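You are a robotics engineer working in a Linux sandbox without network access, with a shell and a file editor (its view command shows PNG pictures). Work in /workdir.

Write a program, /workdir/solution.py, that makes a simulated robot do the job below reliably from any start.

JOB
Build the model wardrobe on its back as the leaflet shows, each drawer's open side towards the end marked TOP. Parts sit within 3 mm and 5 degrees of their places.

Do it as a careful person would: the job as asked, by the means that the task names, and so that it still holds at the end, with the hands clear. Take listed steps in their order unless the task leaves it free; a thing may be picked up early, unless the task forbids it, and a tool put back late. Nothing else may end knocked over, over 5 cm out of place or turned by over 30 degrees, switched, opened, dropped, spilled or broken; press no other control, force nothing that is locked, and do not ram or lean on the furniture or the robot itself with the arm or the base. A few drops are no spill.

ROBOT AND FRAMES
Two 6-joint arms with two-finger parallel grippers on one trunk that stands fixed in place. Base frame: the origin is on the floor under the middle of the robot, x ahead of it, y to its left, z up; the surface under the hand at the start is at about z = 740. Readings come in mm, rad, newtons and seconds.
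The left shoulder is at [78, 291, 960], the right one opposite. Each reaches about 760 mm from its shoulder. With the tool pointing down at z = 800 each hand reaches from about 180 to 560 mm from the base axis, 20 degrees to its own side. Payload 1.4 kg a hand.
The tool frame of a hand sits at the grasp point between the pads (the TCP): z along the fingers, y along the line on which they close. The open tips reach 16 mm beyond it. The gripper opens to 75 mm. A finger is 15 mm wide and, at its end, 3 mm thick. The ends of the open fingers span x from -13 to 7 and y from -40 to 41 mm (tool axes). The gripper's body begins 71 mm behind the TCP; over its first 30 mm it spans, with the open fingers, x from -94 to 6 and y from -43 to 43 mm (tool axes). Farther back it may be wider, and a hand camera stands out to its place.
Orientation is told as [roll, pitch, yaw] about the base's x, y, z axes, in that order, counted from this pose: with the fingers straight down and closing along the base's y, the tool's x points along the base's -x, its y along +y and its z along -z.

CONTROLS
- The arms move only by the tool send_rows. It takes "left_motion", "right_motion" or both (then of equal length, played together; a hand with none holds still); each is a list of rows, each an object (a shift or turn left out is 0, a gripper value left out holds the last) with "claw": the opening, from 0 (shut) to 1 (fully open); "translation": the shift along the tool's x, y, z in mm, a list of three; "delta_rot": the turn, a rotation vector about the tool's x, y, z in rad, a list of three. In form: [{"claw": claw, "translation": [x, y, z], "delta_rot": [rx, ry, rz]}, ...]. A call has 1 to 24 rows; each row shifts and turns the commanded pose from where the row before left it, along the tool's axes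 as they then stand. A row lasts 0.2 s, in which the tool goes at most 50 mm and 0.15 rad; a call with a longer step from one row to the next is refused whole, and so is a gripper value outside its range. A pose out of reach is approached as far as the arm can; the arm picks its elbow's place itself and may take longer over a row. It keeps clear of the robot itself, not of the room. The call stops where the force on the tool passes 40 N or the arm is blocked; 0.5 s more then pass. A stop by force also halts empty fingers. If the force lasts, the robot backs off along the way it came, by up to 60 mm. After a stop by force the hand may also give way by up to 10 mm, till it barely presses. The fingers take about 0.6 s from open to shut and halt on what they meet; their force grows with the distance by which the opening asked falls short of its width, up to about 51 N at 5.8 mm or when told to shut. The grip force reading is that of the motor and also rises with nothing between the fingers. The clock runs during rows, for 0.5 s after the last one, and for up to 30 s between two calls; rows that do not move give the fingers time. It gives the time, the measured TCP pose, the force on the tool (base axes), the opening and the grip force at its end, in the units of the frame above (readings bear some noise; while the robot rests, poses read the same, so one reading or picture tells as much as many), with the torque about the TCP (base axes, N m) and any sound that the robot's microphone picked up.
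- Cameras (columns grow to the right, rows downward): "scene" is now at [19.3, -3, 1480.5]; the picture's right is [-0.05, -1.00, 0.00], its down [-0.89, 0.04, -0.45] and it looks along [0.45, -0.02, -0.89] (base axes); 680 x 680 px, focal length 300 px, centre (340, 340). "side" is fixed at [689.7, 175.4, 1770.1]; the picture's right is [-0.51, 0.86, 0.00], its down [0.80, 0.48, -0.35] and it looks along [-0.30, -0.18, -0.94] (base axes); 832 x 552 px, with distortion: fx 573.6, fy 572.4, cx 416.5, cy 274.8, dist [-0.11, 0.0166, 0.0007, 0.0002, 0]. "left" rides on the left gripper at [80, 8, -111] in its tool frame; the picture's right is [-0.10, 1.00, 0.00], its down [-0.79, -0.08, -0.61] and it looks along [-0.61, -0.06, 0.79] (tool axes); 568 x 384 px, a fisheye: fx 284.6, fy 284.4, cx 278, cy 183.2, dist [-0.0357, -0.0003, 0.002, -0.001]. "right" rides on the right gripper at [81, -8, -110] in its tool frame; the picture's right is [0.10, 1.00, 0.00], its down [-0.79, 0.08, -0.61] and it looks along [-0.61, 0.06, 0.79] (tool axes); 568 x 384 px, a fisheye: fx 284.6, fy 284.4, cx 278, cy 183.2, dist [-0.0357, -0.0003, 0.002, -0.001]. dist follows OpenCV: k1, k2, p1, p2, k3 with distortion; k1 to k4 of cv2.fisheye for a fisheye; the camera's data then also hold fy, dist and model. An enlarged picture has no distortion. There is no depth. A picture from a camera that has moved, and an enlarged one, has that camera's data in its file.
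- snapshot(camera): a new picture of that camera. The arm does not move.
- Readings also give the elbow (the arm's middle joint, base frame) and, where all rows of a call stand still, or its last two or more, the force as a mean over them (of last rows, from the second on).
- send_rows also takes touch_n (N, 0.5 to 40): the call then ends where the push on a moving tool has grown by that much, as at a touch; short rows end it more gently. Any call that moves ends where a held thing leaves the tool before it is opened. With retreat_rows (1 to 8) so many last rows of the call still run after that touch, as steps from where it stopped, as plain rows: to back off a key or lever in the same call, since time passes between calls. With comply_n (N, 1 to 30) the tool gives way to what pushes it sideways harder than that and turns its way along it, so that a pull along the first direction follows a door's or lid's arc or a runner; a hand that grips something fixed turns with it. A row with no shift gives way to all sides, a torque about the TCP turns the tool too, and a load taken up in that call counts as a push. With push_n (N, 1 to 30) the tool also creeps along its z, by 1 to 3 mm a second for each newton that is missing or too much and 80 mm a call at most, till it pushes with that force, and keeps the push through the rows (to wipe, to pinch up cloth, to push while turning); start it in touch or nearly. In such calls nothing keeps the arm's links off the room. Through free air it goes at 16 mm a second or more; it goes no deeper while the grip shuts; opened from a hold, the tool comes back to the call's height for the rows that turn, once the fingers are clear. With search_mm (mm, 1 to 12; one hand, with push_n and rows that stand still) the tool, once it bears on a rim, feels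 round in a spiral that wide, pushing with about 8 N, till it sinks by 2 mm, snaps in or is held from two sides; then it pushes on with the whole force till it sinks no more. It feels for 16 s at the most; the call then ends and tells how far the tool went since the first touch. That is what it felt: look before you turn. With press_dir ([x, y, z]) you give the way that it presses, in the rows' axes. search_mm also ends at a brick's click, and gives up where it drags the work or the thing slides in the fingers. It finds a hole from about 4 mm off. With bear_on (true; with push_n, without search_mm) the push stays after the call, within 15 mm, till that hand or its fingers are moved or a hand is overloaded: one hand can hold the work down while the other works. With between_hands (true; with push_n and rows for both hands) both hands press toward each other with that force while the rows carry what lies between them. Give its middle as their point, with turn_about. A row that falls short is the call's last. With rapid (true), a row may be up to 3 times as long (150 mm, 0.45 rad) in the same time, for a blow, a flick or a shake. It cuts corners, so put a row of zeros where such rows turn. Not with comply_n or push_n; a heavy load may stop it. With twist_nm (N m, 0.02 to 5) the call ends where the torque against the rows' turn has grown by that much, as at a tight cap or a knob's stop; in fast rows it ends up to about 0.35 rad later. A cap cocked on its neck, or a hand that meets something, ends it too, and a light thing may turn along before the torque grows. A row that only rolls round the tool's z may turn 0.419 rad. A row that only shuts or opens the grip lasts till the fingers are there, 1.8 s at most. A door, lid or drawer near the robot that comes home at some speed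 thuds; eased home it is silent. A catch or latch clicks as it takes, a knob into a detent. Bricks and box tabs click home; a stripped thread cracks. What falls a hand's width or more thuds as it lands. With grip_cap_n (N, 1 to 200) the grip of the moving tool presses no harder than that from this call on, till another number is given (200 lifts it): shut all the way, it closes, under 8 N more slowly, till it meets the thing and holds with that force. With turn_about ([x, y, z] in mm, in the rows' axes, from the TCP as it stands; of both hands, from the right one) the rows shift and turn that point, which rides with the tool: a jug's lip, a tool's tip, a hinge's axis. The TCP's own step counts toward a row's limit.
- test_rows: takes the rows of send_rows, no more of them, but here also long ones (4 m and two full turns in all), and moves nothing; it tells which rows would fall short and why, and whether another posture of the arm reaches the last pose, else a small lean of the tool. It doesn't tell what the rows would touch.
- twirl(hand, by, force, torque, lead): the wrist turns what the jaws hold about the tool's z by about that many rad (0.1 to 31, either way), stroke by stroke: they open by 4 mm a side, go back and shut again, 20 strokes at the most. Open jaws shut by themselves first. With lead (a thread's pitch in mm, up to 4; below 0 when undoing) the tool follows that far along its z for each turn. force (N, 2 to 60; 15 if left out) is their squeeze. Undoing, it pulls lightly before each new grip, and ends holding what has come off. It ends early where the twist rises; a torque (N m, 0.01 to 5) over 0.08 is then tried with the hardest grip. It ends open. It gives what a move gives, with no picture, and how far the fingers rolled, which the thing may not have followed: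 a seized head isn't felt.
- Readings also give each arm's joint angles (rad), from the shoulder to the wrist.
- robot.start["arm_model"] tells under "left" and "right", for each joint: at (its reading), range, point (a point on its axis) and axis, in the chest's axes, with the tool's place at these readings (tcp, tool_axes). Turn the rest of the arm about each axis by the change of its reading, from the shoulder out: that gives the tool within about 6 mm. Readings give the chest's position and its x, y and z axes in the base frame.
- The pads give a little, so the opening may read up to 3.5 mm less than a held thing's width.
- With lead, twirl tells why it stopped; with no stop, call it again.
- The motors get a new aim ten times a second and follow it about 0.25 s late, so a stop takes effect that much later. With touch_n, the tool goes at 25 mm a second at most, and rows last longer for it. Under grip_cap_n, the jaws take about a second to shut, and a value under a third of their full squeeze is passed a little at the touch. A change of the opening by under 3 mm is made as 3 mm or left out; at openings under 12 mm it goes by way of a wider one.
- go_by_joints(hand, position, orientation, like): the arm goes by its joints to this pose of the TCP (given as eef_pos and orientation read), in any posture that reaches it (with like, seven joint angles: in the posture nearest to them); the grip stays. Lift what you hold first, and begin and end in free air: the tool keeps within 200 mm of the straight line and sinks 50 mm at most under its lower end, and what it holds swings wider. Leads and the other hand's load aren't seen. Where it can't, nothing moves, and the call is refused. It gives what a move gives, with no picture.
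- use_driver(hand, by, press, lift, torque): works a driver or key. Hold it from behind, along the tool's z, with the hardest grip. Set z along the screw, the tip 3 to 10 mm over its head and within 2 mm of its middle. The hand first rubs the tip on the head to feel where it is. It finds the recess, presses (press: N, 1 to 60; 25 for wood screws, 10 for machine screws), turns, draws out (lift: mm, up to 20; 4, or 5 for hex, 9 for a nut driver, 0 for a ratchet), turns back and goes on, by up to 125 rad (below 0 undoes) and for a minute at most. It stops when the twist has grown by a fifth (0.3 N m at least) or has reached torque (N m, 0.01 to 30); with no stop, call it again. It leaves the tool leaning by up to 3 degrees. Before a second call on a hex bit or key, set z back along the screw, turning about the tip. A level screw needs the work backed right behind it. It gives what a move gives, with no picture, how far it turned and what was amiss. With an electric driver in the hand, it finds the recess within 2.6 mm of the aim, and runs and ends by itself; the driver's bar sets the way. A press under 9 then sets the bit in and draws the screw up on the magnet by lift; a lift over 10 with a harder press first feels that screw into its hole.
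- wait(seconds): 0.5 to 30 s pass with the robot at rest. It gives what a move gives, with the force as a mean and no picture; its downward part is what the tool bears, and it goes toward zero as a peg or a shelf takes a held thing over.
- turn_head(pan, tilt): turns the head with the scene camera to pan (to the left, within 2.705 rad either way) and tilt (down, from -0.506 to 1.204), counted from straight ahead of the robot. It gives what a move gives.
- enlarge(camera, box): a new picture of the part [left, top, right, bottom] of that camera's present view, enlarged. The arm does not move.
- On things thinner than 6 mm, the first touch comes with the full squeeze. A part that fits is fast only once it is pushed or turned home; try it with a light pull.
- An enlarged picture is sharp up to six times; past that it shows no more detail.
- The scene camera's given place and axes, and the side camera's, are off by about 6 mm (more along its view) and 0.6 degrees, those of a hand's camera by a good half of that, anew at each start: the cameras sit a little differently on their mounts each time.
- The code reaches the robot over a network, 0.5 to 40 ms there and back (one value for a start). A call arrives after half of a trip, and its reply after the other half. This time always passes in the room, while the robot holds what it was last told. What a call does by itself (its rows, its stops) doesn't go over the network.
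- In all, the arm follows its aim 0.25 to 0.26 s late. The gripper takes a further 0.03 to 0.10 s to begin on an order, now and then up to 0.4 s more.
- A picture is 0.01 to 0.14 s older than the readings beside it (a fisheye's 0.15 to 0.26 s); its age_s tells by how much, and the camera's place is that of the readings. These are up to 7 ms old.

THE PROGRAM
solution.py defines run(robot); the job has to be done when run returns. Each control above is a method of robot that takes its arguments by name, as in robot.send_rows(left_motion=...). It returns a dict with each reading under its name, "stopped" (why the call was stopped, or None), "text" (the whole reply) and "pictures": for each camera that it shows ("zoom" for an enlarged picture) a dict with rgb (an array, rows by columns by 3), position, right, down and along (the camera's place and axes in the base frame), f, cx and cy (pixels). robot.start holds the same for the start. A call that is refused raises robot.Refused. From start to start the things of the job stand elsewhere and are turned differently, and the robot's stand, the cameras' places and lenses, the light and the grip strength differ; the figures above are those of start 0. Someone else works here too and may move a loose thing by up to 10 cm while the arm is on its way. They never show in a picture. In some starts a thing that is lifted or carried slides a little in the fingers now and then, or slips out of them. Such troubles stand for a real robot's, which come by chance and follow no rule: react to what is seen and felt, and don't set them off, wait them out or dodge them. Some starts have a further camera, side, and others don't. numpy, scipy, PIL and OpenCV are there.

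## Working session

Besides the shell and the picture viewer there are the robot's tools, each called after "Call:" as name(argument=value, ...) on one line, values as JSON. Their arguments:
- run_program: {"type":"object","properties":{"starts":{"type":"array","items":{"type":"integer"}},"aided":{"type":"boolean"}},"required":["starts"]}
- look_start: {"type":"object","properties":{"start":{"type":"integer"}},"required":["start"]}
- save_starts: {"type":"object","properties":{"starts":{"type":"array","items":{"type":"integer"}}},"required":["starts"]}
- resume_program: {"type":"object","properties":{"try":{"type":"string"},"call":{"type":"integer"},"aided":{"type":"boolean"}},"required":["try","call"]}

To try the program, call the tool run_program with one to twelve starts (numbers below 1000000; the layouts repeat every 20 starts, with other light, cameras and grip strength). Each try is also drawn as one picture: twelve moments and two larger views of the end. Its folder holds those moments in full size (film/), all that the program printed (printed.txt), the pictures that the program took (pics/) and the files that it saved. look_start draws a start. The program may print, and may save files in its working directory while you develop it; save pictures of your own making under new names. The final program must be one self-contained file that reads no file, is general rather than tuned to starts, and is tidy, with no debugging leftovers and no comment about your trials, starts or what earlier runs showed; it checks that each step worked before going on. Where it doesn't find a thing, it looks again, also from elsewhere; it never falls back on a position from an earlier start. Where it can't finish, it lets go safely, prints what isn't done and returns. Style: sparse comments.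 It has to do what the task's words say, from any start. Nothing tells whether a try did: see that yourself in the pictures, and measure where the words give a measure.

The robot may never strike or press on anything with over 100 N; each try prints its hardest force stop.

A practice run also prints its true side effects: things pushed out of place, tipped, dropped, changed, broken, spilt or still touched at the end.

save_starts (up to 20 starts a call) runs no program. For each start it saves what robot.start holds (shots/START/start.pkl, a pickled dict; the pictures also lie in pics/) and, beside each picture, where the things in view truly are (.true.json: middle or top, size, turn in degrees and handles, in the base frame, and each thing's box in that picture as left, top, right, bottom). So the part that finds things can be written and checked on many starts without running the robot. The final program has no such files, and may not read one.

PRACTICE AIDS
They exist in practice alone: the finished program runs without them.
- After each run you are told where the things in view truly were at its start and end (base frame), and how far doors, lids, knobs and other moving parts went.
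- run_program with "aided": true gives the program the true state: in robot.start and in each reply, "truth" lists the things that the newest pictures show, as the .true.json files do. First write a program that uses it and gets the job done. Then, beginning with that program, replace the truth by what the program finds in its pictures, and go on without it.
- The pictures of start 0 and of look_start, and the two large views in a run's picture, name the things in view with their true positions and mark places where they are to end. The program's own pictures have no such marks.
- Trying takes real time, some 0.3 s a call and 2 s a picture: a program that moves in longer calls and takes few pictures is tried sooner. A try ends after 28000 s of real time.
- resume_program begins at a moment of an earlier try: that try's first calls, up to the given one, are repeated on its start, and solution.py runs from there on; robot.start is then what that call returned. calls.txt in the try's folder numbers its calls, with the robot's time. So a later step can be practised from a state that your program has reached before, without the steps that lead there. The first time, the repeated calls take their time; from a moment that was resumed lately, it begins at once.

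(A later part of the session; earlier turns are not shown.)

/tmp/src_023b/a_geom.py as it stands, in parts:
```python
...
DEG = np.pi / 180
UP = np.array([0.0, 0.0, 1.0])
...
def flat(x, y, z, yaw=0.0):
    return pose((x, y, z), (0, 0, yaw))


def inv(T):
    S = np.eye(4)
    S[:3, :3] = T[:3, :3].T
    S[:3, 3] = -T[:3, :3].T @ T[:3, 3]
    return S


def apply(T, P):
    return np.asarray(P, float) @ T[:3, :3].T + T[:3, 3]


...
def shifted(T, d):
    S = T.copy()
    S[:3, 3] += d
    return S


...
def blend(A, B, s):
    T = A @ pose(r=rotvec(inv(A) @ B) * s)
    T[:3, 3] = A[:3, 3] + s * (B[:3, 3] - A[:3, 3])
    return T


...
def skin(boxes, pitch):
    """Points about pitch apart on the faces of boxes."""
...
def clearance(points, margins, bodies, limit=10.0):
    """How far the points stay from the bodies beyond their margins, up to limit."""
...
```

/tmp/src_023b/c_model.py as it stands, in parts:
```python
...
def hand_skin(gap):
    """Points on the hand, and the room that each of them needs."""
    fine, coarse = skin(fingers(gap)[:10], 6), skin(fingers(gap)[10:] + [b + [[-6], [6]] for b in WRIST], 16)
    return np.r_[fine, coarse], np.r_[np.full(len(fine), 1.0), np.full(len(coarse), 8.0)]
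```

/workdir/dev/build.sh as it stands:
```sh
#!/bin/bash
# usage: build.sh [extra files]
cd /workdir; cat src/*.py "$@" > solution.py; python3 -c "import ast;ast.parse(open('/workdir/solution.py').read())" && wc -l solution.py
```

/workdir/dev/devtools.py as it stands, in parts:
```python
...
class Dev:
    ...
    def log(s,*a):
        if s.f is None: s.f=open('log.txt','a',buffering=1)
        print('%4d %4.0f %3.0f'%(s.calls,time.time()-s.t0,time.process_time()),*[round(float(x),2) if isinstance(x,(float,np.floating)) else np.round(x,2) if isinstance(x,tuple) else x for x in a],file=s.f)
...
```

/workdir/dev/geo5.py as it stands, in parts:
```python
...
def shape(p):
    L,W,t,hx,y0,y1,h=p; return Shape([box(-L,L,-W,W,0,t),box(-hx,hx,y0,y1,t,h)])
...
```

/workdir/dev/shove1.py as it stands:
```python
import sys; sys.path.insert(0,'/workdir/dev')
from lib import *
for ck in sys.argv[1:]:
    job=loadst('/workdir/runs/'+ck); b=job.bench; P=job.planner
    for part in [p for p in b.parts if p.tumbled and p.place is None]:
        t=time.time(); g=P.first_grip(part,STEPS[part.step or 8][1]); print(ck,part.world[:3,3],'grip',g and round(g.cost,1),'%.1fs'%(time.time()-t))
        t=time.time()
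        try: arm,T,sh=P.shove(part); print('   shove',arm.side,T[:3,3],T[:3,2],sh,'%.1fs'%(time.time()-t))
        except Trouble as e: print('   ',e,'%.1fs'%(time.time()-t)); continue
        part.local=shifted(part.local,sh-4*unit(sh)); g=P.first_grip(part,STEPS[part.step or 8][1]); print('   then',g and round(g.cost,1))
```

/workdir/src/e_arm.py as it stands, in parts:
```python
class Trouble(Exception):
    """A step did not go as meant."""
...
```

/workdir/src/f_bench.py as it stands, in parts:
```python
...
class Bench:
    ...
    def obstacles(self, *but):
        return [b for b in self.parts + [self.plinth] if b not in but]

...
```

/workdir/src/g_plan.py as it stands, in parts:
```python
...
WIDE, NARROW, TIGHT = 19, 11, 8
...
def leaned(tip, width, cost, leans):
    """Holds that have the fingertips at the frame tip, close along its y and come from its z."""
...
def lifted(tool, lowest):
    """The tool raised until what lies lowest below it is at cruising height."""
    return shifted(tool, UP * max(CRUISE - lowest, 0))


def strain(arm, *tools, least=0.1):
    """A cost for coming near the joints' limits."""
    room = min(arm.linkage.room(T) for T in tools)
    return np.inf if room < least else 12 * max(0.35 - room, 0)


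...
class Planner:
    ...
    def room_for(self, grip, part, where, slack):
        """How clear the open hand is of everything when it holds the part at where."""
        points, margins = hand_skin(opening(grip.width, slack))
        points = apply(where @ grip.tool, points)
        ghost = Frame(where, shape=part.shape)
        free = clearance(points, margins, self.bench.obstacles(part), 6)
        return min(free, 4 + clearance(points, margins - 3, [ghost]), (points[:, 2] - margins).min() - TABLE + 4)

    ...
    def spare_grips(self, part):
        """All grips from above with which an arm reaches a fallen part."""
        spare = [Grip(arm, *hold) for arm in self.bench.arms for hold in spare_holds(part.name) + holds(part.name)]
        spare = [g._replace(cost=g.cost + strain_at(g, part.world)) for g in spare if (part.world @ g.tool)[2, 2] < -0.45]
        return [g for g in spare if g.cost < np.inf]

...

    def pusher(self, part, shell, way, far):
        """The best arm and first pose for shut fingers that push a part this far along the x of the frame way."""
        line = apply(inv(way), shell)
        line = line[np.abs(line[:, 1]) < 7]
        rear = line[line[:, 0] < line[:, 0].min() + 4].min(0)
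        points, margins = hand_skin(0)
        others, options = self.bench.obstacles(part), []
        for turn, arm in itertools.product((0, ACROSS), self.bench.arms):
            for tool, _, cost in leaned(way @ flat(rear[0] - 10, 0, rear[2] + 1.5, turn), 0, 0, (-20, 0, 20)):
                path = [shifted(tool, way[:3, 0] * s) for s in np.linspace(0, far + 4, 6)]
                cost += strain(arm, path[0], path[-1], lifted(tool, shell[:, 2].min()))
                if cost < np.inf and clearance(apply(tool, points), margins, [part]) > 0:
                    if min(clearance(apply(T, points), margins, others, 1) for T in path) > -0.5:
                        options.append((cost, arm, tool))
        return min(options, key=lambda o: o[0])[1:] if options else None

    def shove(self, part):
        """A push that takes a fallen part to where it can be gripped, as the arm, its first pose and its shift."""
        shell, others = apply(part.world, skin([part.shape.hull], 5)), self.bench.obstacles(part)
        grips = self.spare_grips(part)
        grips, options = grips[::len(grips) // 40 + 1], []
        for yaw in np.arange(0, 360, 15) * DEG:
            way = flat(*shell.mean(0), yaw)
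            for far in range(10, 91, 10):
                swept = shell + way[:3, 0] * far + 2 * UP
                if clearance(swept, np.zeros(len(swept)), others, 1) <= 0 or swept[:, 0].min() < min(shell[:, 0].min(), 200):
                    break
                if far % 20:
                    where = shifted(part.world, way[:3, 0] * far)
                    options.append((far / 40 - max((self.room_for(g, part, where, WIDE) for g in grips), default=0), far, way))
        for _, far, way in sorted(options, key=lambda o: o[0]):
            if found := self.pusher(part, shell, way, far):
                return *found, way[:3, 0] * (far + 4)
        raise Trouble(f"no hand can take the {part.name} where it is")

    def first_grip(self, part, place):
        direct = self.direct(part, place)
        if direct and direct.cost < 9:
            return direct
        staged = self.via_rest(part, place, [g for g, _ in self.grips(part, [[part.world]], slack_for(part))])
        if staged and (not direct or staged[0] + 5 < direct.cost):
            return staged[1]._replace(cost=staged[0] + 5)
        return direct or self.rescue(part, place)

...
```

Call:
run_program(starts=[19,2])

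```text
start 19: the program ran to its end; ended at 190 s after 112 calls; force stops 0; side effects: none; picture: runs/025_start19/film.png
truly, at the start (base frame, mm): grooved back panel middle [431.0, -27.0, 747.0], turned -90.0 degrees; hanging bay side middle [463.0, 145.0, 782.0], turned -90.0 degrees; drawer bay side middle [463.0, -225.0, 782.0], turned -90.0 degrees; model floor board middle [463.0, 185.0, 782.0], turned -90.0 degrees; model roof board middle [463.0, 225.0, 782.0], turned -90.0 degrees; model divider middle [463.0, -185.0, 782.0], turned -90.0 degrees; model clothes rail middle [465.0, 414.0, 762.0], turned -90.0 degrees; long model shelf middle [387.0, 265.0, 774.0], turned -90.0 degrees; long model shelf middle [539.0, 265.0, 774.0], turned -90.0 degrees; short model shelf middle [390.0, -265.0, 774.0], turned -90.0 degrees; short model shelf middle [536.0, -265.0, 774.0], turned -90.0 degrees; short model shelf middle [390.0, -305.0, 774.0], turned -90.0 degrees; short model shelf middle [536.0, -305.0, 774.0], turned -90.0 degrees; model drawer insert middle [277.0, -435.0, 776.0], turned -104.0 degrees; model drawer insert middle [395.0, -355.0, 776.0], turned -162.0 degrees; model drawer insert middle [514.0, -501.0, 776.0], turned 131.0 degrees
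truly, at the end (base frame, mm): grooved back panel middle [369.0, -25.0, 747.0], turned -90.0 degrees; hanging bay side middle [463.0, 145.0, 782.0], turned -90.0 degrees; drawer bay side middle [463.0, -225.0, 782.0], turned -90.0 degrees; model floor board middle [463.0, 185.0, 782.0], turned -90.0 degrees; model roof board middle [463.0, 225.0, 782.0], turned -90.0 degrees; model divider middle [463.0, -185.0, 782.0], turned -90.0 degrees; model clothes rail middle [465.0, 414.0, 762.0], turned -90.0 degrees; long model shelf middle [387.0, 265.0, 774.0], turned -90.0 degrees; long model shelf middle [539.0, 265.0, 774.0], turned -90.0 degrees; short model shelf middle [390.0, -265.0, 774.0], turned -90.0 degrees; short model shelf middle [536.0, -265.0, 774.0], turned -90.0 degrees; short model shelf middle [390.0, -305.0, 774.0], turned -90.0 degrees; short model shelf middle [536.0, -305.0, 774.0], turned -90.0 degrees; model drawer insert middle [277.0, -435.0, 776.0], turned -104.0 degrees; model drawer insert middle [395.0, -355.0, 776.0], turned -162.0 degrees; model drawer insert middle [514.0, -501.0, 776.0], turned 131.0 degrees
depth 6 0 hand [ 0.44  5.92 -0.2 ] door True [-0.01  1.05  0.07  0.01 -0.   -0.13] [ 0.4  0.4 12.7] [-0.2 -4.7 13.6]
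depth 12 0 hand [-9.45  1.57  0.93] door True [-0.47  0.02  0.05  0.   -0.01  0.07] [-0.1  1.2  6.5] [1.7 0.2 3.1]
depth 8 20 hand [ 3.09 30.85  0.24] door False [ 2.69 26.56  0.09  0.01 -0.   -0.02] [ 0.  -4.1  9.9] [ 0.5 -2.9  8.7]
depth 8 -20 hand [-11.97  -0.41   0.99] door True [-1.68  0.04 -0.04  0.   -0.01  0.03] [-1.8 -0.2  7.4] [1.3 0.  1.6]

start 2: the program ran to its end; ended at 114 s after 61 calls; force stops 0; side effects: none; picture: runs/025_start2/film.png
truly, at the start (base frame, mm): grooved back panel middle [401.0, -31.0, 747.0], turned -89.0 degrees; hanging bay side middle [413.0, 145.0, 782.0], turned -90.0 degrees; drawer bay side middle [413.0, -225.0, 782.0], turned -90.0 degrees; model floor board middle [413.0, 185.0, 782.0], turned -90.0 degrees; model roof board middle [413.0, 225.0, 782.0], turned -90.0 degrees; model divider middle [413.0, -185.0, 782.0], turned -90.0 degrees; model clothes rail middle [415.0, 414.0, 762.0], turned -90.0 degrees; long model shelf middle [337.0, 265.0, 774.0], turned -90.0 degrees; long model shelf middle [489.0, 265.0, 774.0], turned -90.0 degrees; short model shelf middle [340.0, -265.0, 774.0], turned -90.0 degrees; short model shelf middle [486.0, -265.0, 774.0], turned -90.0 degrees; short model shelf middle [340.0, -305.0, 774.0], turned -90.0 degrees; short model shelf middle [486.0, -305.0, 774.0], turned -90.0 degrees; model drawer insert middle [306.0, -481.0, 776.0], turned 105.0 degrees; model drawer insert middle [432.0, -382.0, 776.0], turned -173.0 degrees; model drawer insert middle [391.0, -475.0, 776.0], turned -73.0 degrees
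truly, at the end (base frame, mm): grooved back panel middle [356.0, -27.0, 747.0], turned -90.0 degrees; hanging bay side middle [413.0, 145.0, 782.0], turned -90.0 degrees; drawer bay side middle [413.0, -225.0, 782.0], turned -90.0 degrees; model floor board middle [413.0, 185.0, 782.0], turned -90.0 degrees; model roof board middle [413.0, 225.0, 782.0], turned -90.0 degrees; model divider middle [413.0, -185.0, 782.0], turned -90.0 degrees; model clothes rail middle [415.0, 414.0, 762.0], turned -90.0 degrees; long model shelf middle [337.0, 265.0, 774.0], turned -90.0 degrees; long model shelf middle [489.0, 265.0, 774.0], turned -90.0 degrees; short model shelf middle [340.0, -265.0, 774.0], turned -90.0 degrees; short model shelf middle [486.0, -265.0, 774.0], turned -90.0 degrees; short model shelf middle [340.0, -305.0, 774.0], turned -90.0 degrees; short model shelf middle [486.0, -305.0, 774.0], turned -90.0 degrees; model drawer insert middle [306.0, -481.0, 776.0], turned 105.0 degrees; model drawer insert middle [432.0, -382.0, 776.0], turned -173.0 degrees; model drawer insert middle [391.0, -475.0, 776.0], turned -73.0 degrees
depth 6 0 hand [-16.45   0.5    0.4 ] door True [-5.62 -0.18 -0.17 -0.   -0.01  0.04] [-2.6 -0.3  4. ] [2.1 0.  1.6]
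CRASH OutOfReach('the left arm fell short')
```

```bash
cd /workdir; python3 - <<'E'
p='src/g_plan.py'; s=open(p).read()
old=s[s.index("    def pusher(self, part"):s.index("    def first_grip(self, part")]
new='''    def pusher(self, part, shell, way, far):
        """An arm and a first pose for shut fingers that push a part this far along the x of the frame way."""
        line = apply(inv(way), shell)
        points, margins = hand_skin(0)
        others, options = self.bench.obstacles(part), []
        for aside, behind, turn in itertools.product((0, -12, 12), (9, 14), np.arange(0, 180, 30) * DEG):
            band = line[np.abs(line[:, 1] - aside) < 7]
            for x, _, z in [band[band[:, 0] < band[:, 0].min() + 4].min(0)] if len(band) else []:
                for tool, _, cost in leaned(way @ flat(x - behind, aside, z + 1.5, turn), 0, abs(aside) / 2, (-30, -15, 0, 15, 30)):
                    options.append((cost, tool, shifted(tool, way[:3, 0] * (far + behind - 5))))
        for _, first, last in sorted(options, key=lambda o: o[0]):
            for arm in self.bench.arms:
                if strain(arm, first, last, lifted(first, shell[:, 2].min()), least=0.06) < np.inf:
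                    if clearance(apply(first, points), margins, others + [part], 1) > -0.5 and all(
                            clearance(apply(blend(first, last, s), points), margins, others, 1) > -1 for s in (1, 0.7, 0.4, 0.2)):
                        return arm, first, (last - first)[:3, 3]

    def shove(self, part):
        """A push that takes a fallen part to where it can be gripped, as the arm, its first pose and its shift."""
        shell, others = apply(part.world, skin([part.shape.hull], 5)), self.bench.obstacles(part)
        grips = self.spare_grips(part)
        grips, options = grips[::len(grips) // 25 + 1], []
        for yaw in np.arange(0, 360, 20) * DEG:
            way = flat(*shell.mean(0), yaw)
            for far in range(10, 91, 10):
                swept = shell + way[:3, 0] * far + 2 * UP
                if clearance(swept, np.zeros(len(swept)), others, 1) <= 0 or swept[:, 0].min() < min(shell[:, 0].min(), 200):
                    break
                if far % 20:
                    where = shifted(part.world, way[:3, 0] * far)
                    options.append((far / 40 - max((self.room_for(g, part, where, WIDE) for g in grips), default=0), far, way))
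        for _, far, way in sorted(options, key=lambda o: o[0])[:20]:
            if found := self.pusher(part, shell, way, far):
                return found
        raise Trouble(f"no hand can take the {part.name} where it is")

'''
s=s.replace(old,new)
open(p,'w').write(s)
E
OMP_NUM_THREADS=1 timeout 500 python3 dev/shove1.py 023_start13/ck0783.pkl 023_start15/ck0902.pkl 023_start17/ck0829.pkl 023_start15/ck1055.pkl
```

```text
023_start13/ck0783.pkl [436.65 -98.4  757.85] grip None 1.0s
    no hand can take the short shelf where it is 12.5s
023_start15/ck0902.pkl [ 252.97 -293.95  743.58] grip None 1.0s
   shove right [ 229.79 -358.06  758.93] [-0.13 -0.22 -0.97] [29.5 51.1  0. ] 3.7s
   then 5.9
023_start17/ck0829.pkl [ 482.3  -226.31  750.31] grip 18.3 2.5s
   shove right [ 428.45 -271.97  764.77] [ 0.  0. -1.] [10.72  9.    0.  ] 7.1s
   then 13.0
023_start17/ck0829.pkl [ 427.94 -373.26  742.47] grip None 0.9s
   shove right [ 468.98 -318.61  758.36] [ 0.32 -0.38 -0.87] [-26.05 -21.85   0.  ] 2.6s
   then 7.7
023_start15/ck1055.pkl [ 253.29 -294.18  743.54] grip None 1.1s
   shove right [ 230.24 -358.31  758.88] [-0.13 -0.22 -0.97] [29.5 51.1  0. ] 3.6s
   then 7.1
023_start15/ck1055.pkl [282.53 -50.32 789.6 ] grip None 1.2s
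   shove right [245.23 -77.48 833.86] [ 0.  0. -1.] [34.  0.  0.] 1.3s
   then 2.4
```

```bash
cd /workdir; echo '{"upto":17,"limit":4500,"skip":1,"tag":"b","fuse":[3,14],"drops":[[0,2,5,6,8,9,12,15],[1,3,4,7,10,11,13,16],[5,6,7,8,9,10,11,14],[2,3,4,8,9,10,11,15]]}' > dev/cfg.json; dev/build.sh dev/devtools.py; python3 dev/names.py | tail -5; rm -rf runs/022_start{7,8,10} runs/025*
```

```text
2615 solution.py
unused local place in fetch
unused globals ['DRAWER_Y']
unknown attrs []
unused methods ['__getattr__', 'beside', 'call', 'late', 'lookup', 'persistent_id', 'persistent_load', 'point']
unread attrs ['cut', 'job', 'last', 'n']
```

Call:
run_program(starts=[69,20,23,24])

```text
start 69: the program ran to its end; ended at 2289 s after 1958 calls; force stops 0; side effects: none; picture: runs/026_start69/film.png
truly, at the start (base frame, mm): grooved back panel middle [490.0, -23.0, 747.0], turned 174.0 degrees; hanging bay side middle [463.0, 145.0, 782.0], turned -90.0 degrees; drawer bay side middle [463.0, -225.0, 782.0], turned -90.0 degrees; model floor board middle [463.0, 185.0, 782.0], turned -90.0 degrees; model roof board middle [463.0, 225.0, 782.0], turned -90.0 degrees; model divider middle [463.0, -185.0, 782.0], turned -90.0 degrees; model clothes rail middle [465.0, 414.0, 762.0], turned -90.0 degrees; long model shelf middle [387.0, 265.0, 774.0], turned -90.0 degrees; long model shelf middle [539.0, 265.0, 774.0], turned -90.0 degrees; short model shelf middle [390.0, -265.0, 774.0], turned -90.0 degrees; short model shelf middle [536.0, -265.0, 774.0], turned -90.0 degrees; short model shelf middle [390.0, -305.0, 774.0], turned -90.0 degrees; short model shelf middle [536.0, -305.0, 774.0], turned -90.0 degrees; model drawer insert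 middle [272.0, -358.0, 776.0], turned -99.0 degrees; model drawer insert middle [492.0, -402.0, 776.0], turned -78.0 degrees; model drawer insert middle [628.0, -310.0, 776.0], turned -109.0 degrees
truly, at the end (base frame, mm): grooved back panel middle [364.0, -23.0, 747.0], turned 173.0 degrees; hanging bay side middle [471.0, -36.0, 782.0], turned 173.0 degrees; drawer bay side middle [256.0, -11.0, 782.0], turned 173.0 degrees; model floor board middle [376.0, 91.0, 782.0], turned -97.0 degrees; model roof board middle [350.0, -137.0, 782.0], turned -97.0 degrees; model divider middle [341.0, -21.0, 782.0], turned 173.0 degrees; model clothes rail middle [401.0, -71.0, 788.0], turned -97.0 degrees; long model shelf middle [398.0, -103.0, 781.0], turned -97.0 degrees; long model shelf middle [415.0, 41.0, 781.0], turned -97.0 degrees; short model shelf middle [292.0, -81.0, 781.0], turned -96.0 degrees; short model shelf middle [307.0, 53.0, 781.0], turned -96.0 degrees; short model shelf middle [297.0, -35.0, 781.0], turned -96.0 degrees; short model shelf middle [302.0, 9.0, 781.0], turned -96.0 degrees; model drawer insert middle [300.0, -13.0, 791.0], turned 173.0 degrees; model drawer insert middle [305.0, 31.0, 791.0], turned 173.0 degrees; model drawer insert middle [309.0, 74.0, 791.0], turned 173.0 degrees
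Setback: (dev) dropped.
Setback: the left arm can't reach that far.
Setback: (dev) dropped.
Setback: (dev) dropped.
Setback: (dev) dropped.
Setback: the left arm stopped in row 6 (left hand): the held thing left the tool; the commanded pose is now the measured one.
Setback: (dev) dropped.
Setback: (dev) dropped.
Setback: (dev) dropped.
Setback: the right arm stopped in row 6 (right hand): the held thing left the tool; the commanded pose is now the measured one.
Setback: the drawer is not where it was.
Setback: the left arm stopped in row 7 (left hand): the held thing left the tool; the commanded pose is now the measured one.
Setback: (dev) dropped.
Setback: the door doesn't go down.
Setback: the door doesn't go down.
The wardrobe is built.

start 20: the program ran to its end; ended at 2194 s after 1949 calls; force stops 0; side effects: none; picture: runs/026_start20/film.png
truly, at the start (base frame, mm): grooved back panel middle [381.0, -9.0, 747.0], turned -90.0 degrees; hanging bay side middle [413.0, 145.0, 782.0], turned -90.0 degrees; drawer bay side middle [413.0, -225.0, 782.0], turned -90.0 degrees; model floor board middle [413.0, 185.0, 782.0], turned -90.0 degrees; model roof board middle [413.0, 225.0, 782.0], turned -90.0 degrees; model divider middle [413.0, -185.0, 782.0], turned -90.0 degrees; model clothes rail middle [415.0, 414.0, 762.0], turned -90.0 degrees; long model shelf middle [337.0, 265.0, 774.0], turned -90.0 degrees; long model shelf middle [489.0, 265.0, 774.0], turned -90.0 degrees; short model shelf middle [340.0, -265.0, 774.0], turned -90.0 degrees; short model shelf middle [486.0, -265.0, 774.0], turned -90.0 degrees; short model shelf middle [340.0, -305.0, 774.0], turned -90.0 degrees; short model shelf middle [486.0, -305.0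, 774.0], turned -90.0 degrees; model drawer insert middle [367.0, -440.0, 776.0], turned 172.0 degrees; model drawer insert middle [606.0, -302.0, 776.0], turned -42.0 degrees; model drawer insert middle [533.0, -402.0, 776.0], turned 132.0 degrees
truly, at the end (base frame, mm): grooved back panel middle [360.0, -18.0, 747.0], turned -89.0 degrees; hanging bay side middle [357.0, 89.0, 782.0], turned -89.0 degrees; drawer bay side middle [362.0, -126.0, 782.0], turned -89.0 degrees; model floor board middle [245.0, -21.0, 782.0], turned 1.0 degrees; model roof board middle [474.0, -16.0, 782.0], turned 1.0 degrees; model divider middle [360.0, -41.0, 782.0], turned -89.0 degrees; model clothes rail middle [415.0, 414.0, 762.0], turned -90.0 degrees; long model shelf middle [434.0, 26.0, 781.0], turned -179.0 degrees; long model shelf middle [289.0, 23.0, 781.0], turned -179.0 degrees; short model shelf middle [426.0, -82.0, 781.0], turned 1.0 degrees; short model shelf middle [336.0, -83.0, 781.0], turned 1.0 degrees; short model shelf middle [380.0, -83.0, 781.0], turned 1.0 degrees; short model shelf middle [292.0, -84.0, 781.0], turned 1.0 degrees; model drawer insert middle [357.0, -83.0, 791.0], turned -89.0 degrees; model drawer insert middle [270.0, -85.0, 791.0], turned -89.0 degrees; model drawer insert middle [314.0, -84.0, 791.0], turned -89.0 degrees
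Setback: the divider doesn't go in.
Setback: the divider doesn't go in.
Setback: the divider doesn't go in.
Setback: (dev) dropped.
Setback: the left arm fell short.
Setback: the left arm fell short.
Setback: the left arm fell short.
Setback: the left arm fell short.
Setback: the left arm fell short.
Setback: the left arm fell short.
Setback: the left arm fell short.
Setback: (dev) dropped.
Setback: (dev) dropped.
Setback: (dev) dropped.
Setback: (dev) dropped.
Setback: (dev) dropped.
Setback: (dev) dropped.
Setback: (dev) dropped.
Setback: the door is not where it was.
The wardrobe is built.

start 23: the program ran to its end; ended at 1575 s after 1321 calls; force stops 0; side effects: none; picture: runs/026_start23/film.png
truly, at the start (base frame, mm): grooved back panel middle [435.0, -29.0, 747.0], turned -86.0 degrees; hanging bay side middle [463.0, 145.0, 782.0], turned -90.0 degrees; drawer bay side middle [463.0, -225.0, 782.0], turned -90.0 degrees; model floor board middle [463.0, 185.0, 782.0], turned -90.0 degrees; model roof board middle [463.0, 225.0, 782.0], turned -90.0 degrees; model divider middle [463.0, -185.0, 782.0], turned -90.0 degrees; model clothes rail middle [465.0, 414.0, 762.0], turned -90.0 degrees; long model shelf middle [387.0, 265.0, 774.0], turned -90.0 degrees; long model shelf middle [539.0, 265.0, 774.0], turned -90.0 degrees; short model shelf middle [390.0, -265.0, 774.0], turned -90.0 degrees; short model shelf middle [536.0, -265.0, 774.0], turned -90.0 degrees; short model shelf middle [390.0, -305.0, 774.0], turned -90.0 degrees; short model shelf middle [536.0, -305.0, 774.0], turned -90.0 degrees; model drawer insert middle [279.0, -270.0, 776.0], turned 143.0 degrees; model drawer insert middle [352.0, -470.0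, 776.0], turned -80.0 degrees; model drawer insert middle [501.0, -401.0, 776.0], turned 93.0 degrees
truly, at the end (base frame, mm): grooved back panel middle [369.0, -29.0, 747.0], turned -87.0 degrees; hanging bay side middle [362.0, 79.0, 782.0], turned -87.0 degrees; drawer bay side middle [375.0, -136.0, 782.0], turned -87.0 degrees; model floor board middle [254.0, -35.0, 782.0], turned 3.0 degrees; model roof board middle [483.0, -22.0, 782.0], turned 3.0 degrees; model divider middle [370.0, -51.0, 782.0], turned -87.0 degrees; model clothes rail middle [409.0, 16.0, 788.0], turned -177.0 degrees; long model shelf middle [441.0, 19.0, 781.0], turned -177.0 degrees; long model shelf middle [296.0, 10.0, 781.0], turned -177.0 degrees; short model shelf middle [437.0, -89.0, 781.0], turned 3.0 degrees; short model shelf middle [303.0, -97.0, 781.0], turned 3.0 degrees; short model shelf middle [391.0, -92.0, 781.0], turned 3.0 degrees; short model shelf middle [347.0, -95.0, 781.0], turned 3.0 degrees; model drawer insert middle [369.0, -93.0, 791.0], turned -87.0 degrees; model drawer insert middle [281.0, -98.0, 791.0], turned -86.0 degrees; model drawer insert middle [325.0, -96.0, 791.0], turned -87.0 degrees
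Setback: (dev) dropped.
Setback: (dev) dropped.
Setback: (dev) dropped.
Setback: (dev) dropped.
Setback: (dev) dropped.
Setback: (dev) dropped.
Setback: (dev) dropped.
Setback: (dev) dropped.
The wardrobe is built.

start 24: the program ran to its end; ended at 2141 s after 1690 calls; force stops 0; side effects: mw drawer2 on the floor; picture: runs/026_start24/film.png
truly, at the start (base frame, mm): grooved back panel middle [422.0, -31.0, 747.0], turned -88.0 degrees; hanging bay side middle [463.0, 145.0, 782.0], turned -90.0 degrees; drawer bay side middle [463.0, -225.0, 782.0], turned -90.0 degrees; model floor board middle [463.0, 185.0, 782.0], turned -90.0 degrees; model roof board middle [463.0, 225.0, 782.0], turned -90.0 degrees; model divider middle [463.0, -185.0, 782.0], turned -90.0 degrees; model clothes rail middle [465.0, 414.0, 762.0], turned -90.0 degrees; long model shelf middle [387.0, 265.0, 774.0], turned -90.0 degrees; long model shelf middle [539.0, 265.0, 774.0], turned -90.0 degrees; short model shelf middle [390.0, -265.0, 774.0], turned -90.0 degrees; short model shelf middle [536.0, -265.0, 774.0], turned -90.0 degrees; short model shelf middle [390.0, -305.0, 774.0], turned -90.0 degrees; short model shelf middle [536.0, -305.0, 774.0], turned -90.0 degrees; model drawer insert middle [330.0, -356.0, 776.0], turned 169.0 degrees; model drawer insert middle [550.0, -390.0, 776.0], turned -39.0 degrees; model drawer insert middle [442.0, -536.0, 776.0], turned 41.0 degrees
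truly, at the end (base frame, mm): grooved back panel middle [368.0, -28.0, 747.0], turned -89.0 degrees; hanging bay side middle [365.0, 80.0, 782.0], turned -89.0 degrees; drawer bay side middle [369.0, -136.0, 782.0], turned -89.0 degrees; model floor board middle [253.0, -30.0, 782.0], turned 1.0 degrees; model roof board middle [482.0, -26.0, 782.0], turned 1.0 degrees; model divider middle [368.0, -50.0, 782.0], turned -89.0 degrees; model clothes rail middle [409.0, 16.0, 788.0], turned -179.0 degrees; long model shelf middle [442.0, 17.0, 781.0], turned -179.0 degrees; long model shelf middle [296.0, 13.0, 781.0], turned -179.0 degrees; short model shelf middle [434.0, -91.0, 781.0], turned 1.0 degrees; short model shelf middle [300.0, -94.0, 781.0], turned 1.0 degrees; short model shelf middle [388.0, -92.0, 781.0], turned -179.0 degrees; short model shelf middle [344.0, -93.0, 781.0], turned 1.0 degrees; model drawer insert middle [322.0, -93.0, 791.0], turned -89.0 degrees; model drawer insert middle [366.0, -92.0, 791.0], turned -89.0 degrees; model drawer insert middle [-163.0, -471.0, 18.0], turned 157.0 degrees
Setback: (dev) dropped.
Setback: (dev) dropped.
Setback: (dev) dropped.
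Setback: (dev) dropped.
Setback: (dev) dropped.
Setback: (dev) dropped.
Setback: (dev) dropped.
Setback: the right arm stopped in row 18 (right hand): the held thing left the tool; the commanded pose is now the measured one.
Setback: the right arm stopped in row 10 (right hand): the held thing left the tool; the commanded pose is now the measured one.
Setback: the right arm stopped in row 14 (right hand): the held thing left the tool; the commanded pose is now the measured one.
Setback: there is no clear way for the hand.
Setback: the right arm stopped in row 12 (right hand): the held thing left the tool; the commanded pose is now the measured one.
Setback: the drawer is not where it was.
Setback: the right arm fell short.
Setback: the right arm fell short.
Setback: the hand camera's picture doesn't match the bench.
Setback: the hand camera's picture doesn't match the bench.
Setback: the hand camera's picture doesn't match the bench.
Setback: the hand camera's picture doesn't match the bench.
Setback: the hand camera's picture doesn't match the bench.
Setback: (dev) dropped.
The wardrobe is built.
```

```bash
cd /workdir; cat > dev/ev.sh <<'E'
#!/bin/bash
for r in "$@"; do echo == $r; grep -E "TROUBLE|UNSEATED|GONE|PASS|identify|ANCHOR|END|DROP |SHOVE|SKIP|Trace|WATCH" /workdir/runs/$r/log.txt | grep -v "(dev)" | sed 's/; the commanded.*//; s/left hand out of reach, approached as far as the arm can: //; s/right hand out of reach, approached as far as the arm can: //; s/  */ /g' | cut -d' ' -f1,2,4- | cut -c1-${W:-150}; done
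E
chmod +x dev/ev.sh; W=190 dev/ev.sh 026_start69 026_start20 026_start23 026_start24
```

```text
== 026_start69
 42 33 ANCHOR False [ 2.1 -0.2 -0.2 -0. -0.01 0. ] ["row 3 (row 3: the arm would meet the robot's body; short by 4.0 mm and 0.0 rad)"]
 62 35 DROP hanging side 4 7
 64 35 ANCHOR False [-0.2 0.1 -0.7 -0. 0. -0. ] []
 227 45 TROUBLE the left arm can't reach that far
 425 70 DROP roof 3 9
 427 70 ANCHOR False [ 0. -0.3 -0.9 -0. -0. 0. ] []
 697 104 DROP rail 0 24
 699 104 ANCHOR False [ 0.3 -0.1 1.1 -0. -0. -0. ] []
 718 113 identify rail 0.83/48 0.70/19 [ 456.26 431.22 759.02 9.71 0.09 -169.29]
 808 123 DROP long shelf 4 9
 810 123 ANCHOR False [ 0. 0.2 -0.2 0. 0. 0. ] []
 838 126 TROUBLE the left arm stopped in row 6 (left hand): the held thing left the tool
 976 143 DROP short shelf 2 9
 978 143 ANCHOR False [ 0. -0.5 -0.1 -0. 0. 0. ] []
1055 1313 DROP short shelf 0 16
1057 1314 ANCHOR False [ 0.1 -0.2 -0.1 0. 0. 0. ] []
1255 1566 DROP drawer 3 9
1257 1568 ANCHOR False [ 0.2 0. 0. -0. -0. 0. ] []
1286 1597 TROUBLE the right arm stopped in row 6 (right hand): the held thing left the tool
1433 1775 TROUBLE the drawer is not where it was
1660 2044 TROUBLE the left arm stopped in row 7 (left hand): the held thing left the tool
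1660 2044 DROP door 0 3
1662 2045 ANCHOR False [-0.1 0.1 -0.2 -0. 0. 0. ] []
1763 2193 TROUBLE the door doesn't go down
1911 2432 TROUBLE the door doesn't go down
1958 2498 END rss 282
== 026_start20
 532 81 TROUBLE the divider doesn't go in
 676 92 TROUBLE the divider doesn't go in
 823 104 TROUBLE the divider doesn't go in
 933 113 DROP rail 3 7
 935 113 ANCHOR False [-0.2 0.5 -0.5 0. 0. 0. ] []
 953 116 ANCHOR False [ 0.5 0. 0. 0. -0. 0. ] ["row 10 (row 10: the arm would meet the robot's body; short by 3.0 mm and 0.017 rad)"]
 953 116 TROUBLE the left arm fell short
 967 120 ANCHOR False [ 0.8 0. -0.2 0. -0. 0. ] ["row 11 (row 11: the arm would meet the robot's body; short by 20.0 mm and 0.07 rad)"]
 967 120 TROUBLE the left arm fell short
 981 124 ANCHOR False [ 0.3 0.5 0. 0. -0. 0. ] ["row 11 (row 11: the arm would meet the robot's body; short by 13.0 mm and 0.052 rad)"]
 981 124 TROUBLE the left arm fell short
 995 128 ANCHOR False [ 0.5 0.4 0.1 0. -0. -0. ] ["row 11 (row 11: the arm would meet the robot's body; short by 17.0 mm and 0.052 rad)"]
 995 128 TROUBLE the left arm fell short
1011 1300 identify rail 1.00/15 0.00/0 [164.95 442.91 806.98 -33.29 63.83 47.32]
1013 1303 ANCHOR False [-0.4 -0.2 0.1 0. 0.01 -0.01] ["row 11 (row 11: the arm would meet the robot's body; short by 0.0 mm and 0.105 rad)"]
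1013 1303 TROUBLE the left arm fell short
1027 1318 ANCHOR False [ 0.5 0.6 0. 0. -0. 0. ] ["row 10 (row 10: the arm would meet the robot's body; short by 3.0 mm and 0.017 rad)"]
1027 1318 TROUBLE the left arm fell short
1041 1333 ANCHOR False [ 0. 0.2 -0.3 0. 0. 0. ] ["row 9 (row 9: the arm would meet the robot's body; short by 3.0 mm and 0.017 rad)"]
1041 1333 TROUBLE the left arm fell short
1041 1333 SKIP 5
1066 1357 DROP long shelf 4 9
1068 1358 ANCHOR False [-0.1 0. -0.4 0. 0. 0. ] []
1151 1454 DROP long shelf 3 7
1153 1456 ANCHOR False [-0.6 0.5 -0.9 0. 0. 0. ] []
1242 1548 DROP short shelf 2 9
1244 1549 ANCHOR False [ 0. -0.4 -0.4 0. 0. 0. ] []
1322 1643 DROP short shelf 6 9
1324 1645 ANCHOR False [ 0.1 0.3 -0.2 0. 0. 0. ] []
1404 1743 DROP short shelf 0 24
1406 1745 ANCHOR False [-0.2 -0.3 -0.5 -0. 0. 0. ] []
1487 1839 DROP short shelf 2 7
1489 1841 ANCHOR False [-0.4 0.4 -0.7 0. 0. -0. ] []
1682 2085 DROP drawer 7 10
1684 2086 ANCHOR False [-0.1 0.1 -0.1 0. 0. 0. ] []
1881 2323 TROUBLE the door is not where it was
1949 2403 END rss 275
== 026_start23
 110 41 DROP drawer side 2 7
 112 41 ANCHOR False [-0.5 0.7 -0.6 0. 0. 0. ] []
 277 58 DROP floor 3 9
 279 58 ANCHOR False [ 0.3 -0.1 -0.2 -0. -0. 0. ] []
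 411 73 DROP divider 0 9
 413 73 ANCHOR False [-0.2 -0.4 -0.8 0. 0. -0. ] []
 602 97 DROP long shelf 2 7
 604 97 ANCHOR False [ 0.3 0.2 -0.7 0. 0. 0. ] []
 776 119 DROP short shelf 6 9
 778 119 ANCHOR False [ 0.2 0. -0.5 0. 0. 0. ] []
 856 131 DROP short shelf 2 9
 858 131 ANCHOR False [ 0.1 0. -0.5 0. 0. -0. ] []
1003 1308 DROP drawer 3 10
1005 1310 ANCHOR False [ 0. -0.6 -0.7 0. -0. -0. ] []
1024 1341 identify drawer 0.99/169 1.00/29 [ 462.67 -405.04 758.01 -68.28 -70.86 70.75]
1046 1365 PASS 1.13 [-2.55 0. 77.67 0. 2.97 0. ] [298.4 56.52 878.62 -0.77 0.24 -0.25]
1251 1622 DROP door 2 9
1253 1623 ANCHOR False [ 0.5 0.3 -0.6 0. 0. 0. ] []
1321 1704 END rss 278
== 026_start24
 173 47 DROP roof 1 9
 175 47 ANCHOR False [ 0.1 0. -0.4 0. 0. 0. ] []
 306 64 DROP floor 4 7
 308 64 ANCHOR False [-0.2 -0.1 -0.5 -0. 0. -0. ] []
 407 75 DROP divider 2 9
 409 75 ANCHOR False [-0.1 -0.3 -0.5 -0. 0. -0. ] []
 646 106 DROP short shelf 0 9
 648 106 ANCHOR False [ 0. 0.2 -0.2 -0. 0. 0. ] []
 731 118 DROP short shelf 1 24
 733 118 ANCHOR False [ 0.1 -0.7 -0.1 -0. 0. -0. ] []
 752 128 identify short shelf 1.00/58 1.00/18 [ 415.32 -287.56 764.76 87.98 -23.72 -23.59]
 775 133 PASS 3.43 [-20.98 -0. 50.03 -3.09 0. 0.55] [292.42 70.19 863.25 0.26 1.02 2.44]
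 896 148 DROP short shelf 0 9
 898 148 ANCHOR False [-0.1 0. -0.4 0. 0. -0. ] []
 987 162 DROP short shelf 1 9
 989 162 ANCHOR False [-0.1 -1.3 -0.4 -0. 0. -0. ] []
1075 1411 TROUBLE the right arm stopped in row 18 (right hand): the held thing left the tool
1093 1443 identify drawer 0.88/149 0.93/54 [ 453.21 -208.71 767.11 89.91 15.54 15.22]
1112 1471 PASS 6.45 [-0. -2.55 77.67 -2.13 2.13 0.19] [289.49 65.85 872.7 0.13 0.98 2.72]
1216 1593 TROUBLE the right arm stopped in row 10 (right hand): the held thing left the tool
1235 1622 identify drawer 0.98/139 0.94/47 [ 415.71 -509.53 758.45 -85.77 -32.4 32.43]
1255 1646 PASS 1.07 [-2.55 0. 77.67 0. 2.97 0. ] [298.67 56.69 878.48 -0.77 0.24 -0.25]
1256 1648 TROUBLE the right arm stopped in row 14 (right hand): the held thing left the tool
1274 1678 identify drawer 0.99/136 0.91/49 [ 358.71 -379.4 762.4 86.26 -42.65 -43.21]
1301 1709 TROUBLE there is no clear way for the hand
1305 1716 TROUBLE the right arm stopped in row 12 (right hand): the held thing left the tool
1323 1745 identify drawer 0.98/119 1.00/40 [ 322.85 -345.23 766.99 1.97 106.33 112.31]
1342 1768 PASS 3.38 [-0. -1. 76.7 2.22 -2.22 -0. ] [294.7 -28.04 875.13 0.2 1.1 2.68]
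1424 1890 TROUBLE the drawer is not where it was
1442 1919 identify drawer 0.86/24 0.00/0 [ 178.36 -468.12 806.02 132.49 -18.76 -105.3 ]
1444 1922 ANCHOR False [ 0.1 0.2 0.1 -0. -0. 0. ] ["row 8 (row 8: the arm would meet the robot's body; short by 1.0 mm and 0.105 rad)"]
1444 1922 TROUBLE the right arm fell short
1460 1949 identify drawer 0.90/47 0.00/0 [ 174.97 -464.59 820.93 130.67 -22.04 -103.79]
1462 1952 ANCHOR False [0.1 0. 0. 0. 0. 0. ] ["row 7 (row 7: the arm would meet the robot's body; short by 1.0 mm and 0.052 rad)"]
1462 1952 TROUBLE the right arm fell short
1477 1972 TROUBLE the hand camera's picture doesn't match the bench
1492 1992 TROUBLE the hand camera's picture doesn't match the bench
1507 2012 TROUBLE the hand camera's picture doesn't match the bench
1522 2033 TROUBLE the hand camera's picture doesn't match the bench
1537 2053 TROUBLE the hand camera's picture doesn't match the bench
1537 2053 SKIP 14
1564 2082 DROP door 2 9
1566 2083 ANCHOR False [ 0.1 -0.1 0. 0. 0. 0. ] []
1690 2237 END rss 280
```

```bash
cd /workdir; awk '$1>=375 && $1<=535' runs/026_start20/log.txt | grep -v -E " obs |improve" | sed 's/  */ /g' | cut -d' ' -f2,5- | cut -c1-150 | head -70; awk '$1>=820 && $1<=920' runs/026_start20/log.txt | grep -v -E " obs |improve" | sed 's/  */ /g' | cut -d' ' -f2,5- | cut -c1-150 | head -40
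```

```text
375 pick divider 36.0 [ 0.97 288. ] [ 1.66 3.15 -67.97 -0.24 0.19 -0.03]
378 pick divider 0 [ 0.98 280. ] [ 0.15 0.82 -36.86 -0.35 0.25 -0.17]
382 pick divider 0 [ 0.95 248. ] [-0.29 -1.2 -0.71 0.09 -0.19 0.11]
384 gripped 8.4
388 lifted [ 0.98 291. ] [ 0.21 0.19 0.75 0.51 -0.32 0.11]
391 hover [ 6.22 3.37 20.6 3.63 -29.13 30.98]
394 line up [ 7 6 21] [ 7.04 4.1 6.2 4.4 -27.46 20.87] [ 0.29 -0.28 0.26 0.01] [ 1.3 0.8 -1.1]
398 line up [ 7 -6 9] [ 6.19 3.3 -6.29 3.63 -28.8 7.97] [ 0.32 -0.23 0.25 0.66] [ 1.1 0.4 -0.3]
403 wipe -1 -0.5 [ 1.45 -1.15 -6.93 -1.87 -32.71 10.64] [-0.28 0.47 0.14 0.52] [-0.7 -0.5 -1.3]
408 line up [-2. -6. 5.] [ 0.61 -0.09 -6.83 -0.34 -0.37 5.82] [-0.52 0.52 0.07 0.56] [ 0. -0.5 -1.3]
411 work in [-2. -8. -5.] [0. 0.] [ 0.55 -0.25 -7.86 0.02 1.8 0.18] [-0.21 0.77 0.17 0.73] [-1.6 -0.6 0.3]
414 work in [-2. -8. -5.] [ 0. -1.8] [ 0.66 0.21 -7.82 0.27 1.58 0.18] [0.03 0.43 0.27 0.67] [-0.3 1. 3.2]
417 work in [-2. -8. -5.] [ 0. -2.7] [ 0.62 0.19 -7.57 0.28 1.61 0.19] [0.06 0.48 0.26 0.73] [-0.9 -0.2 1.5]
420 work in [-2. -8. -5.] [ 0. -3.6] [ 0.56 0.37 -7.41 0.33 1.29 0.11] [0.18 0.34 0.28 0.59] [-0.7 0. 2.5]
430 line up [-2. -6. 5.] [ 0.64 0.39 -8.72 -0.31 -4.03 3.33] [-0.51 0.28 0.07 0.55] [ 0.1 -0.3 -2. ]
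439 line up [-2. -6. 5.] [ 0.7 0.49 -6.55 -0.41 0.85 8.11] [-0.51 0.22 0.11 0.66] [ 0. -1.3 -1.1]
448 line up [-2. -6. 5.] [ 0.72 0.27 -8.24 -0.24 -0.28 6.08] [-0.45 0.4 0.06 0.63] [ 1.4 -0.2 0.3]
451 work in [-2. -8. -5.] [0. 0.] [ 0.48 0.26 -8.27 -0.25 1.8 0. ] [-0.49 0.43 0.07 0.69] [-0.8 -1.6 0.7]
454 work in [-2. -8. -5.] [ 0. -1.8] [ 0.55 0.4 -7.31 0.14 1.6 0.24] [-0.16 0.31 0.12 0.7 ] [-0.2 0.4 2. ]
457 work in [-2. -8. -5.] [ 0. -2.7] [ 0.54 0.37 -7.11 0.28 1.62 0.2 ] [-0. 0.31 0.13 0.62] [-0.5 -0.1 3.1]
460 work in [-2. -8. -5.] [ 0. -3.6] [ 0.5 0.34 -7.13 0.31 1.44 0.13] [0.07 0.36 0.14 0.64] [0.4 1.2 3.3]
467 line up [-2. -6. 5.] [ 0.51 -0.2 -7.73 -0.28 -2.68 3.36] [-0.41 0.02 0.1 0.69] [ 0.5 0.1 -1.3]
476 line up [-2. -6. 5.] [ 0.6 0.44 -7.3 -0.33 -1.01 6.26] [-0.46 0.22 0.06 0.6 ] [ 1.6 0.3 -1.8]
482 line up [-2. -6. 5.] [ 0.55 -0.09 -6.86 -0.47 -0.1 7.09] [-0.56 0.5 0.03 0.54] [ 0.5 0.6 -0.6]
485 work in [-2. -8. -5.] [0. 0.] [ 0.41 0.24 -7.82 -0.28 1.99 -0.02] [-0.48 0.49 0.06 0.69] [-2. -0.7 0. ]
488 work in [-2. -8. -5.] [ 0. -1.8] [ 0.4 0.35 -7.48 0.01 1.96 0.03] [-0.11 0.36 0.14 0.62] [-0.6 1.1 3.7]
491 work in [-2. -8. -5.] [ 0. -2.7] [ 0.34 0.15 -7.63 0.07 1.91 -0.27] [-0.01 0.54 0.13 0.46] [-0.8 0.5 2.4]
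494 work in [-2. -8. -5.] [ 0. -3.6] [ 0.31 0.42 -7.02 0.15 1.66 -0.12] [0.04 0.34 0.1 0.69] [-0.4 -1. 2.4]
504 line up [-2. -6. 5.] [ 0.56 -0.34 -9.51 0.13 -1.45 2.39] [-0.09 -0.05 0.03 0.66] [ 1.2 0.5 -2.4]
511 line up [-2. -6. 5.] [ 0.57 -0.23 -7.87 -0.38 -1.67 4.49] [-0.63 -0.69 -0.02 0.51] [ 1. 0.1 -0.5]
520 line up [-2. -6. 5.] [ 0.8 -0.05 -8.32 -0.25 -0.24 5.54] [-0.65 -0.7 -0.02 0.55] [ 2.4 0.2 -0.4]
523 work in [-2. -8. -5.] [0. 0.] [ 0.44 0.14 -8.09 -0.15 2.15 0.03] [-0.32 -0.25 0.11 0.65] [-1.4 -1. -0.2]
526 work in [-2. -8. -5.] [ 0. -1.8] [ 0.5 0.24 -6.67 0.17 2.15 0.17] [-0.08 -0.15 0.12 0.61] [-0.2 1.3 2.2]
529 work in [-2. -8. -5.] [ 0. -2.7] [ 0.48 0.52 -6.44 0.23 2.03 0.26] [-0.01 0.05 0.13 0.51] [-0.4 1. 3.5]
532 work in [-2. -8. -5.] [ 0. -3.6] [ 0.64 0.46 -6.69 0.53 2.1 0.3 ] [0.11 0.22 0.1 0.47] [-0.6 -1.1 3.2]
532 TROUBLE the divider doesn't go in
532 CHECKPOINT [4 1]
820 work in [-2. -8. -5.] [ 0. -2.7] [ 0.36 0.43 -5.75 0.11 1.52 0.03] [-0. -0.43 0.16 0.51] [-0.8 -0.1 3.2]
823 work in [-2. -8. -5.] [ 0. -3.6] [ 0.45 0.42 -5.81 0.29 1.55 -0.11] [ 0.09 -0.2 0.18 0.46] [0.1 0.4 3.2]
823 TROUBLE the divider doesn't go in
823 CHECKPOINT [4 1]
831 built 1.00/201 1.00/141 1.00/140 1.00/221
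832 CHECKPOINT [4 0]
836 hover [ 9.83 1.17 14.72 7.08 -28.64 31.56]
843 line up [ 7 6 21] [ 6.98 2.58 6.36 4.69 -26.9 19.36] [ 0.05 -0.09 0.04 0.1 ] [ 1.3 1.1 -0.7]
850 line up [ 7 -6 9] [ 7.76 3.09 -5.55 5.12 -25.96 9.63] [-0.23 -0.21 0.05 0.02] [-0.1 0.2 -0.4]
855 wipe -1 -0.5 [ 1.41 0.04 -9.49 -1.67 -30.76 7.54] [-0.39 -0.69 0.08 0.5 ] [-0.7 -0.7 -1.2]
865 line up [-2. -6. 5.] [ 0.31 0.28 -7.47 -0.48 0.59 3.3 ] [-0.51 -0.41 0.02 0.49] [ 0.5 -0.3 -0.2]
874 line up [-2. -6. 5.] [ 0.43 -0.38 -7.62 -0.32 0.75 3.52] [-0.42 -0.16 0.04 0.49] [ 1.1 1.6 -1.4]
877 line up [-2. -6. 5.] [ 0.31 -0.1 -7.41 -0.47 0.77 3.42] [-0.47 -0.53 0.05 0.47] [ 1. 1.1 -1.3]
881 line up [-2. -6. 5.] [ 0.32 -0.07 -7.45 -0.43 0.79 3.38] [-0.43 -0.6 0.05 0.53] [ 0.8 0.3 -1.2]
884 work in [-2. -8. -5.] [0. 0.] [ 0.15 0.28 -7.07 -0.36 2.91 -0.31] [-0.33 -0.12 0.05 0.47] [-1.1 -0.4 -0.4]
887 work in [-2. -8. -5.] [ 0. -1.8] [ 0.25 0.29 -7.16 -0.04 2.9 -0.35] [-0.07 -0.1 0.1 0.35] [-1.4 0.2 1.6]
890 work in [-2. -8. -5.] [ 0. -2.7] [ 0.3 0.28 -7.18 0.07 2.85 -0.33] [ 0.01 -0.05 0.11 0.33] [-0.9 0.7 1.5]
893 work in [-2. -8. -5.] [ 0. -3.6] [ 0.36 0.25 -7.2 0.14 2.91 -0.25] [ 0.03 -0.02 0.12 0.41] [-0.8 0.8 0.9]
903 line up [-2. -6. 5.] [ 0.79 -0.68 -8.27 0.54 0.02 2.94] [ 0.07 -0.29 0.04 0.5 ] [ 0.2 0.5 -1.2]
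906 work in [-2. -8. -5.] [0. 0.] [ 0.22 -0.73 -7.79 -0.18 0.04 -2.43] [-0.26 -0.31 0.06 0.72] [-1. -0.7 -1. ]
909 down -33.95 [ 0.21 -0.49 -34.57 -0.36 0.62 -32.94] [-0.47 -0.61 0.08 -0. ] [0.4 0. 0. ]
912 down -67.4 [ 0.01 -0.09 -66.43 -0.43 -0.08 -66.2 ] [-0.41 -0.64 0.04 -0. ] [-0.3 0.1 0.2]
916 settle divider [ 0.97 172. ] [-0.23 0.47 -0.2 0.43 -0.02 0.18]
920 built 1.00/187 1.00/136 1.00/118 0.99/138 0.99/241
```

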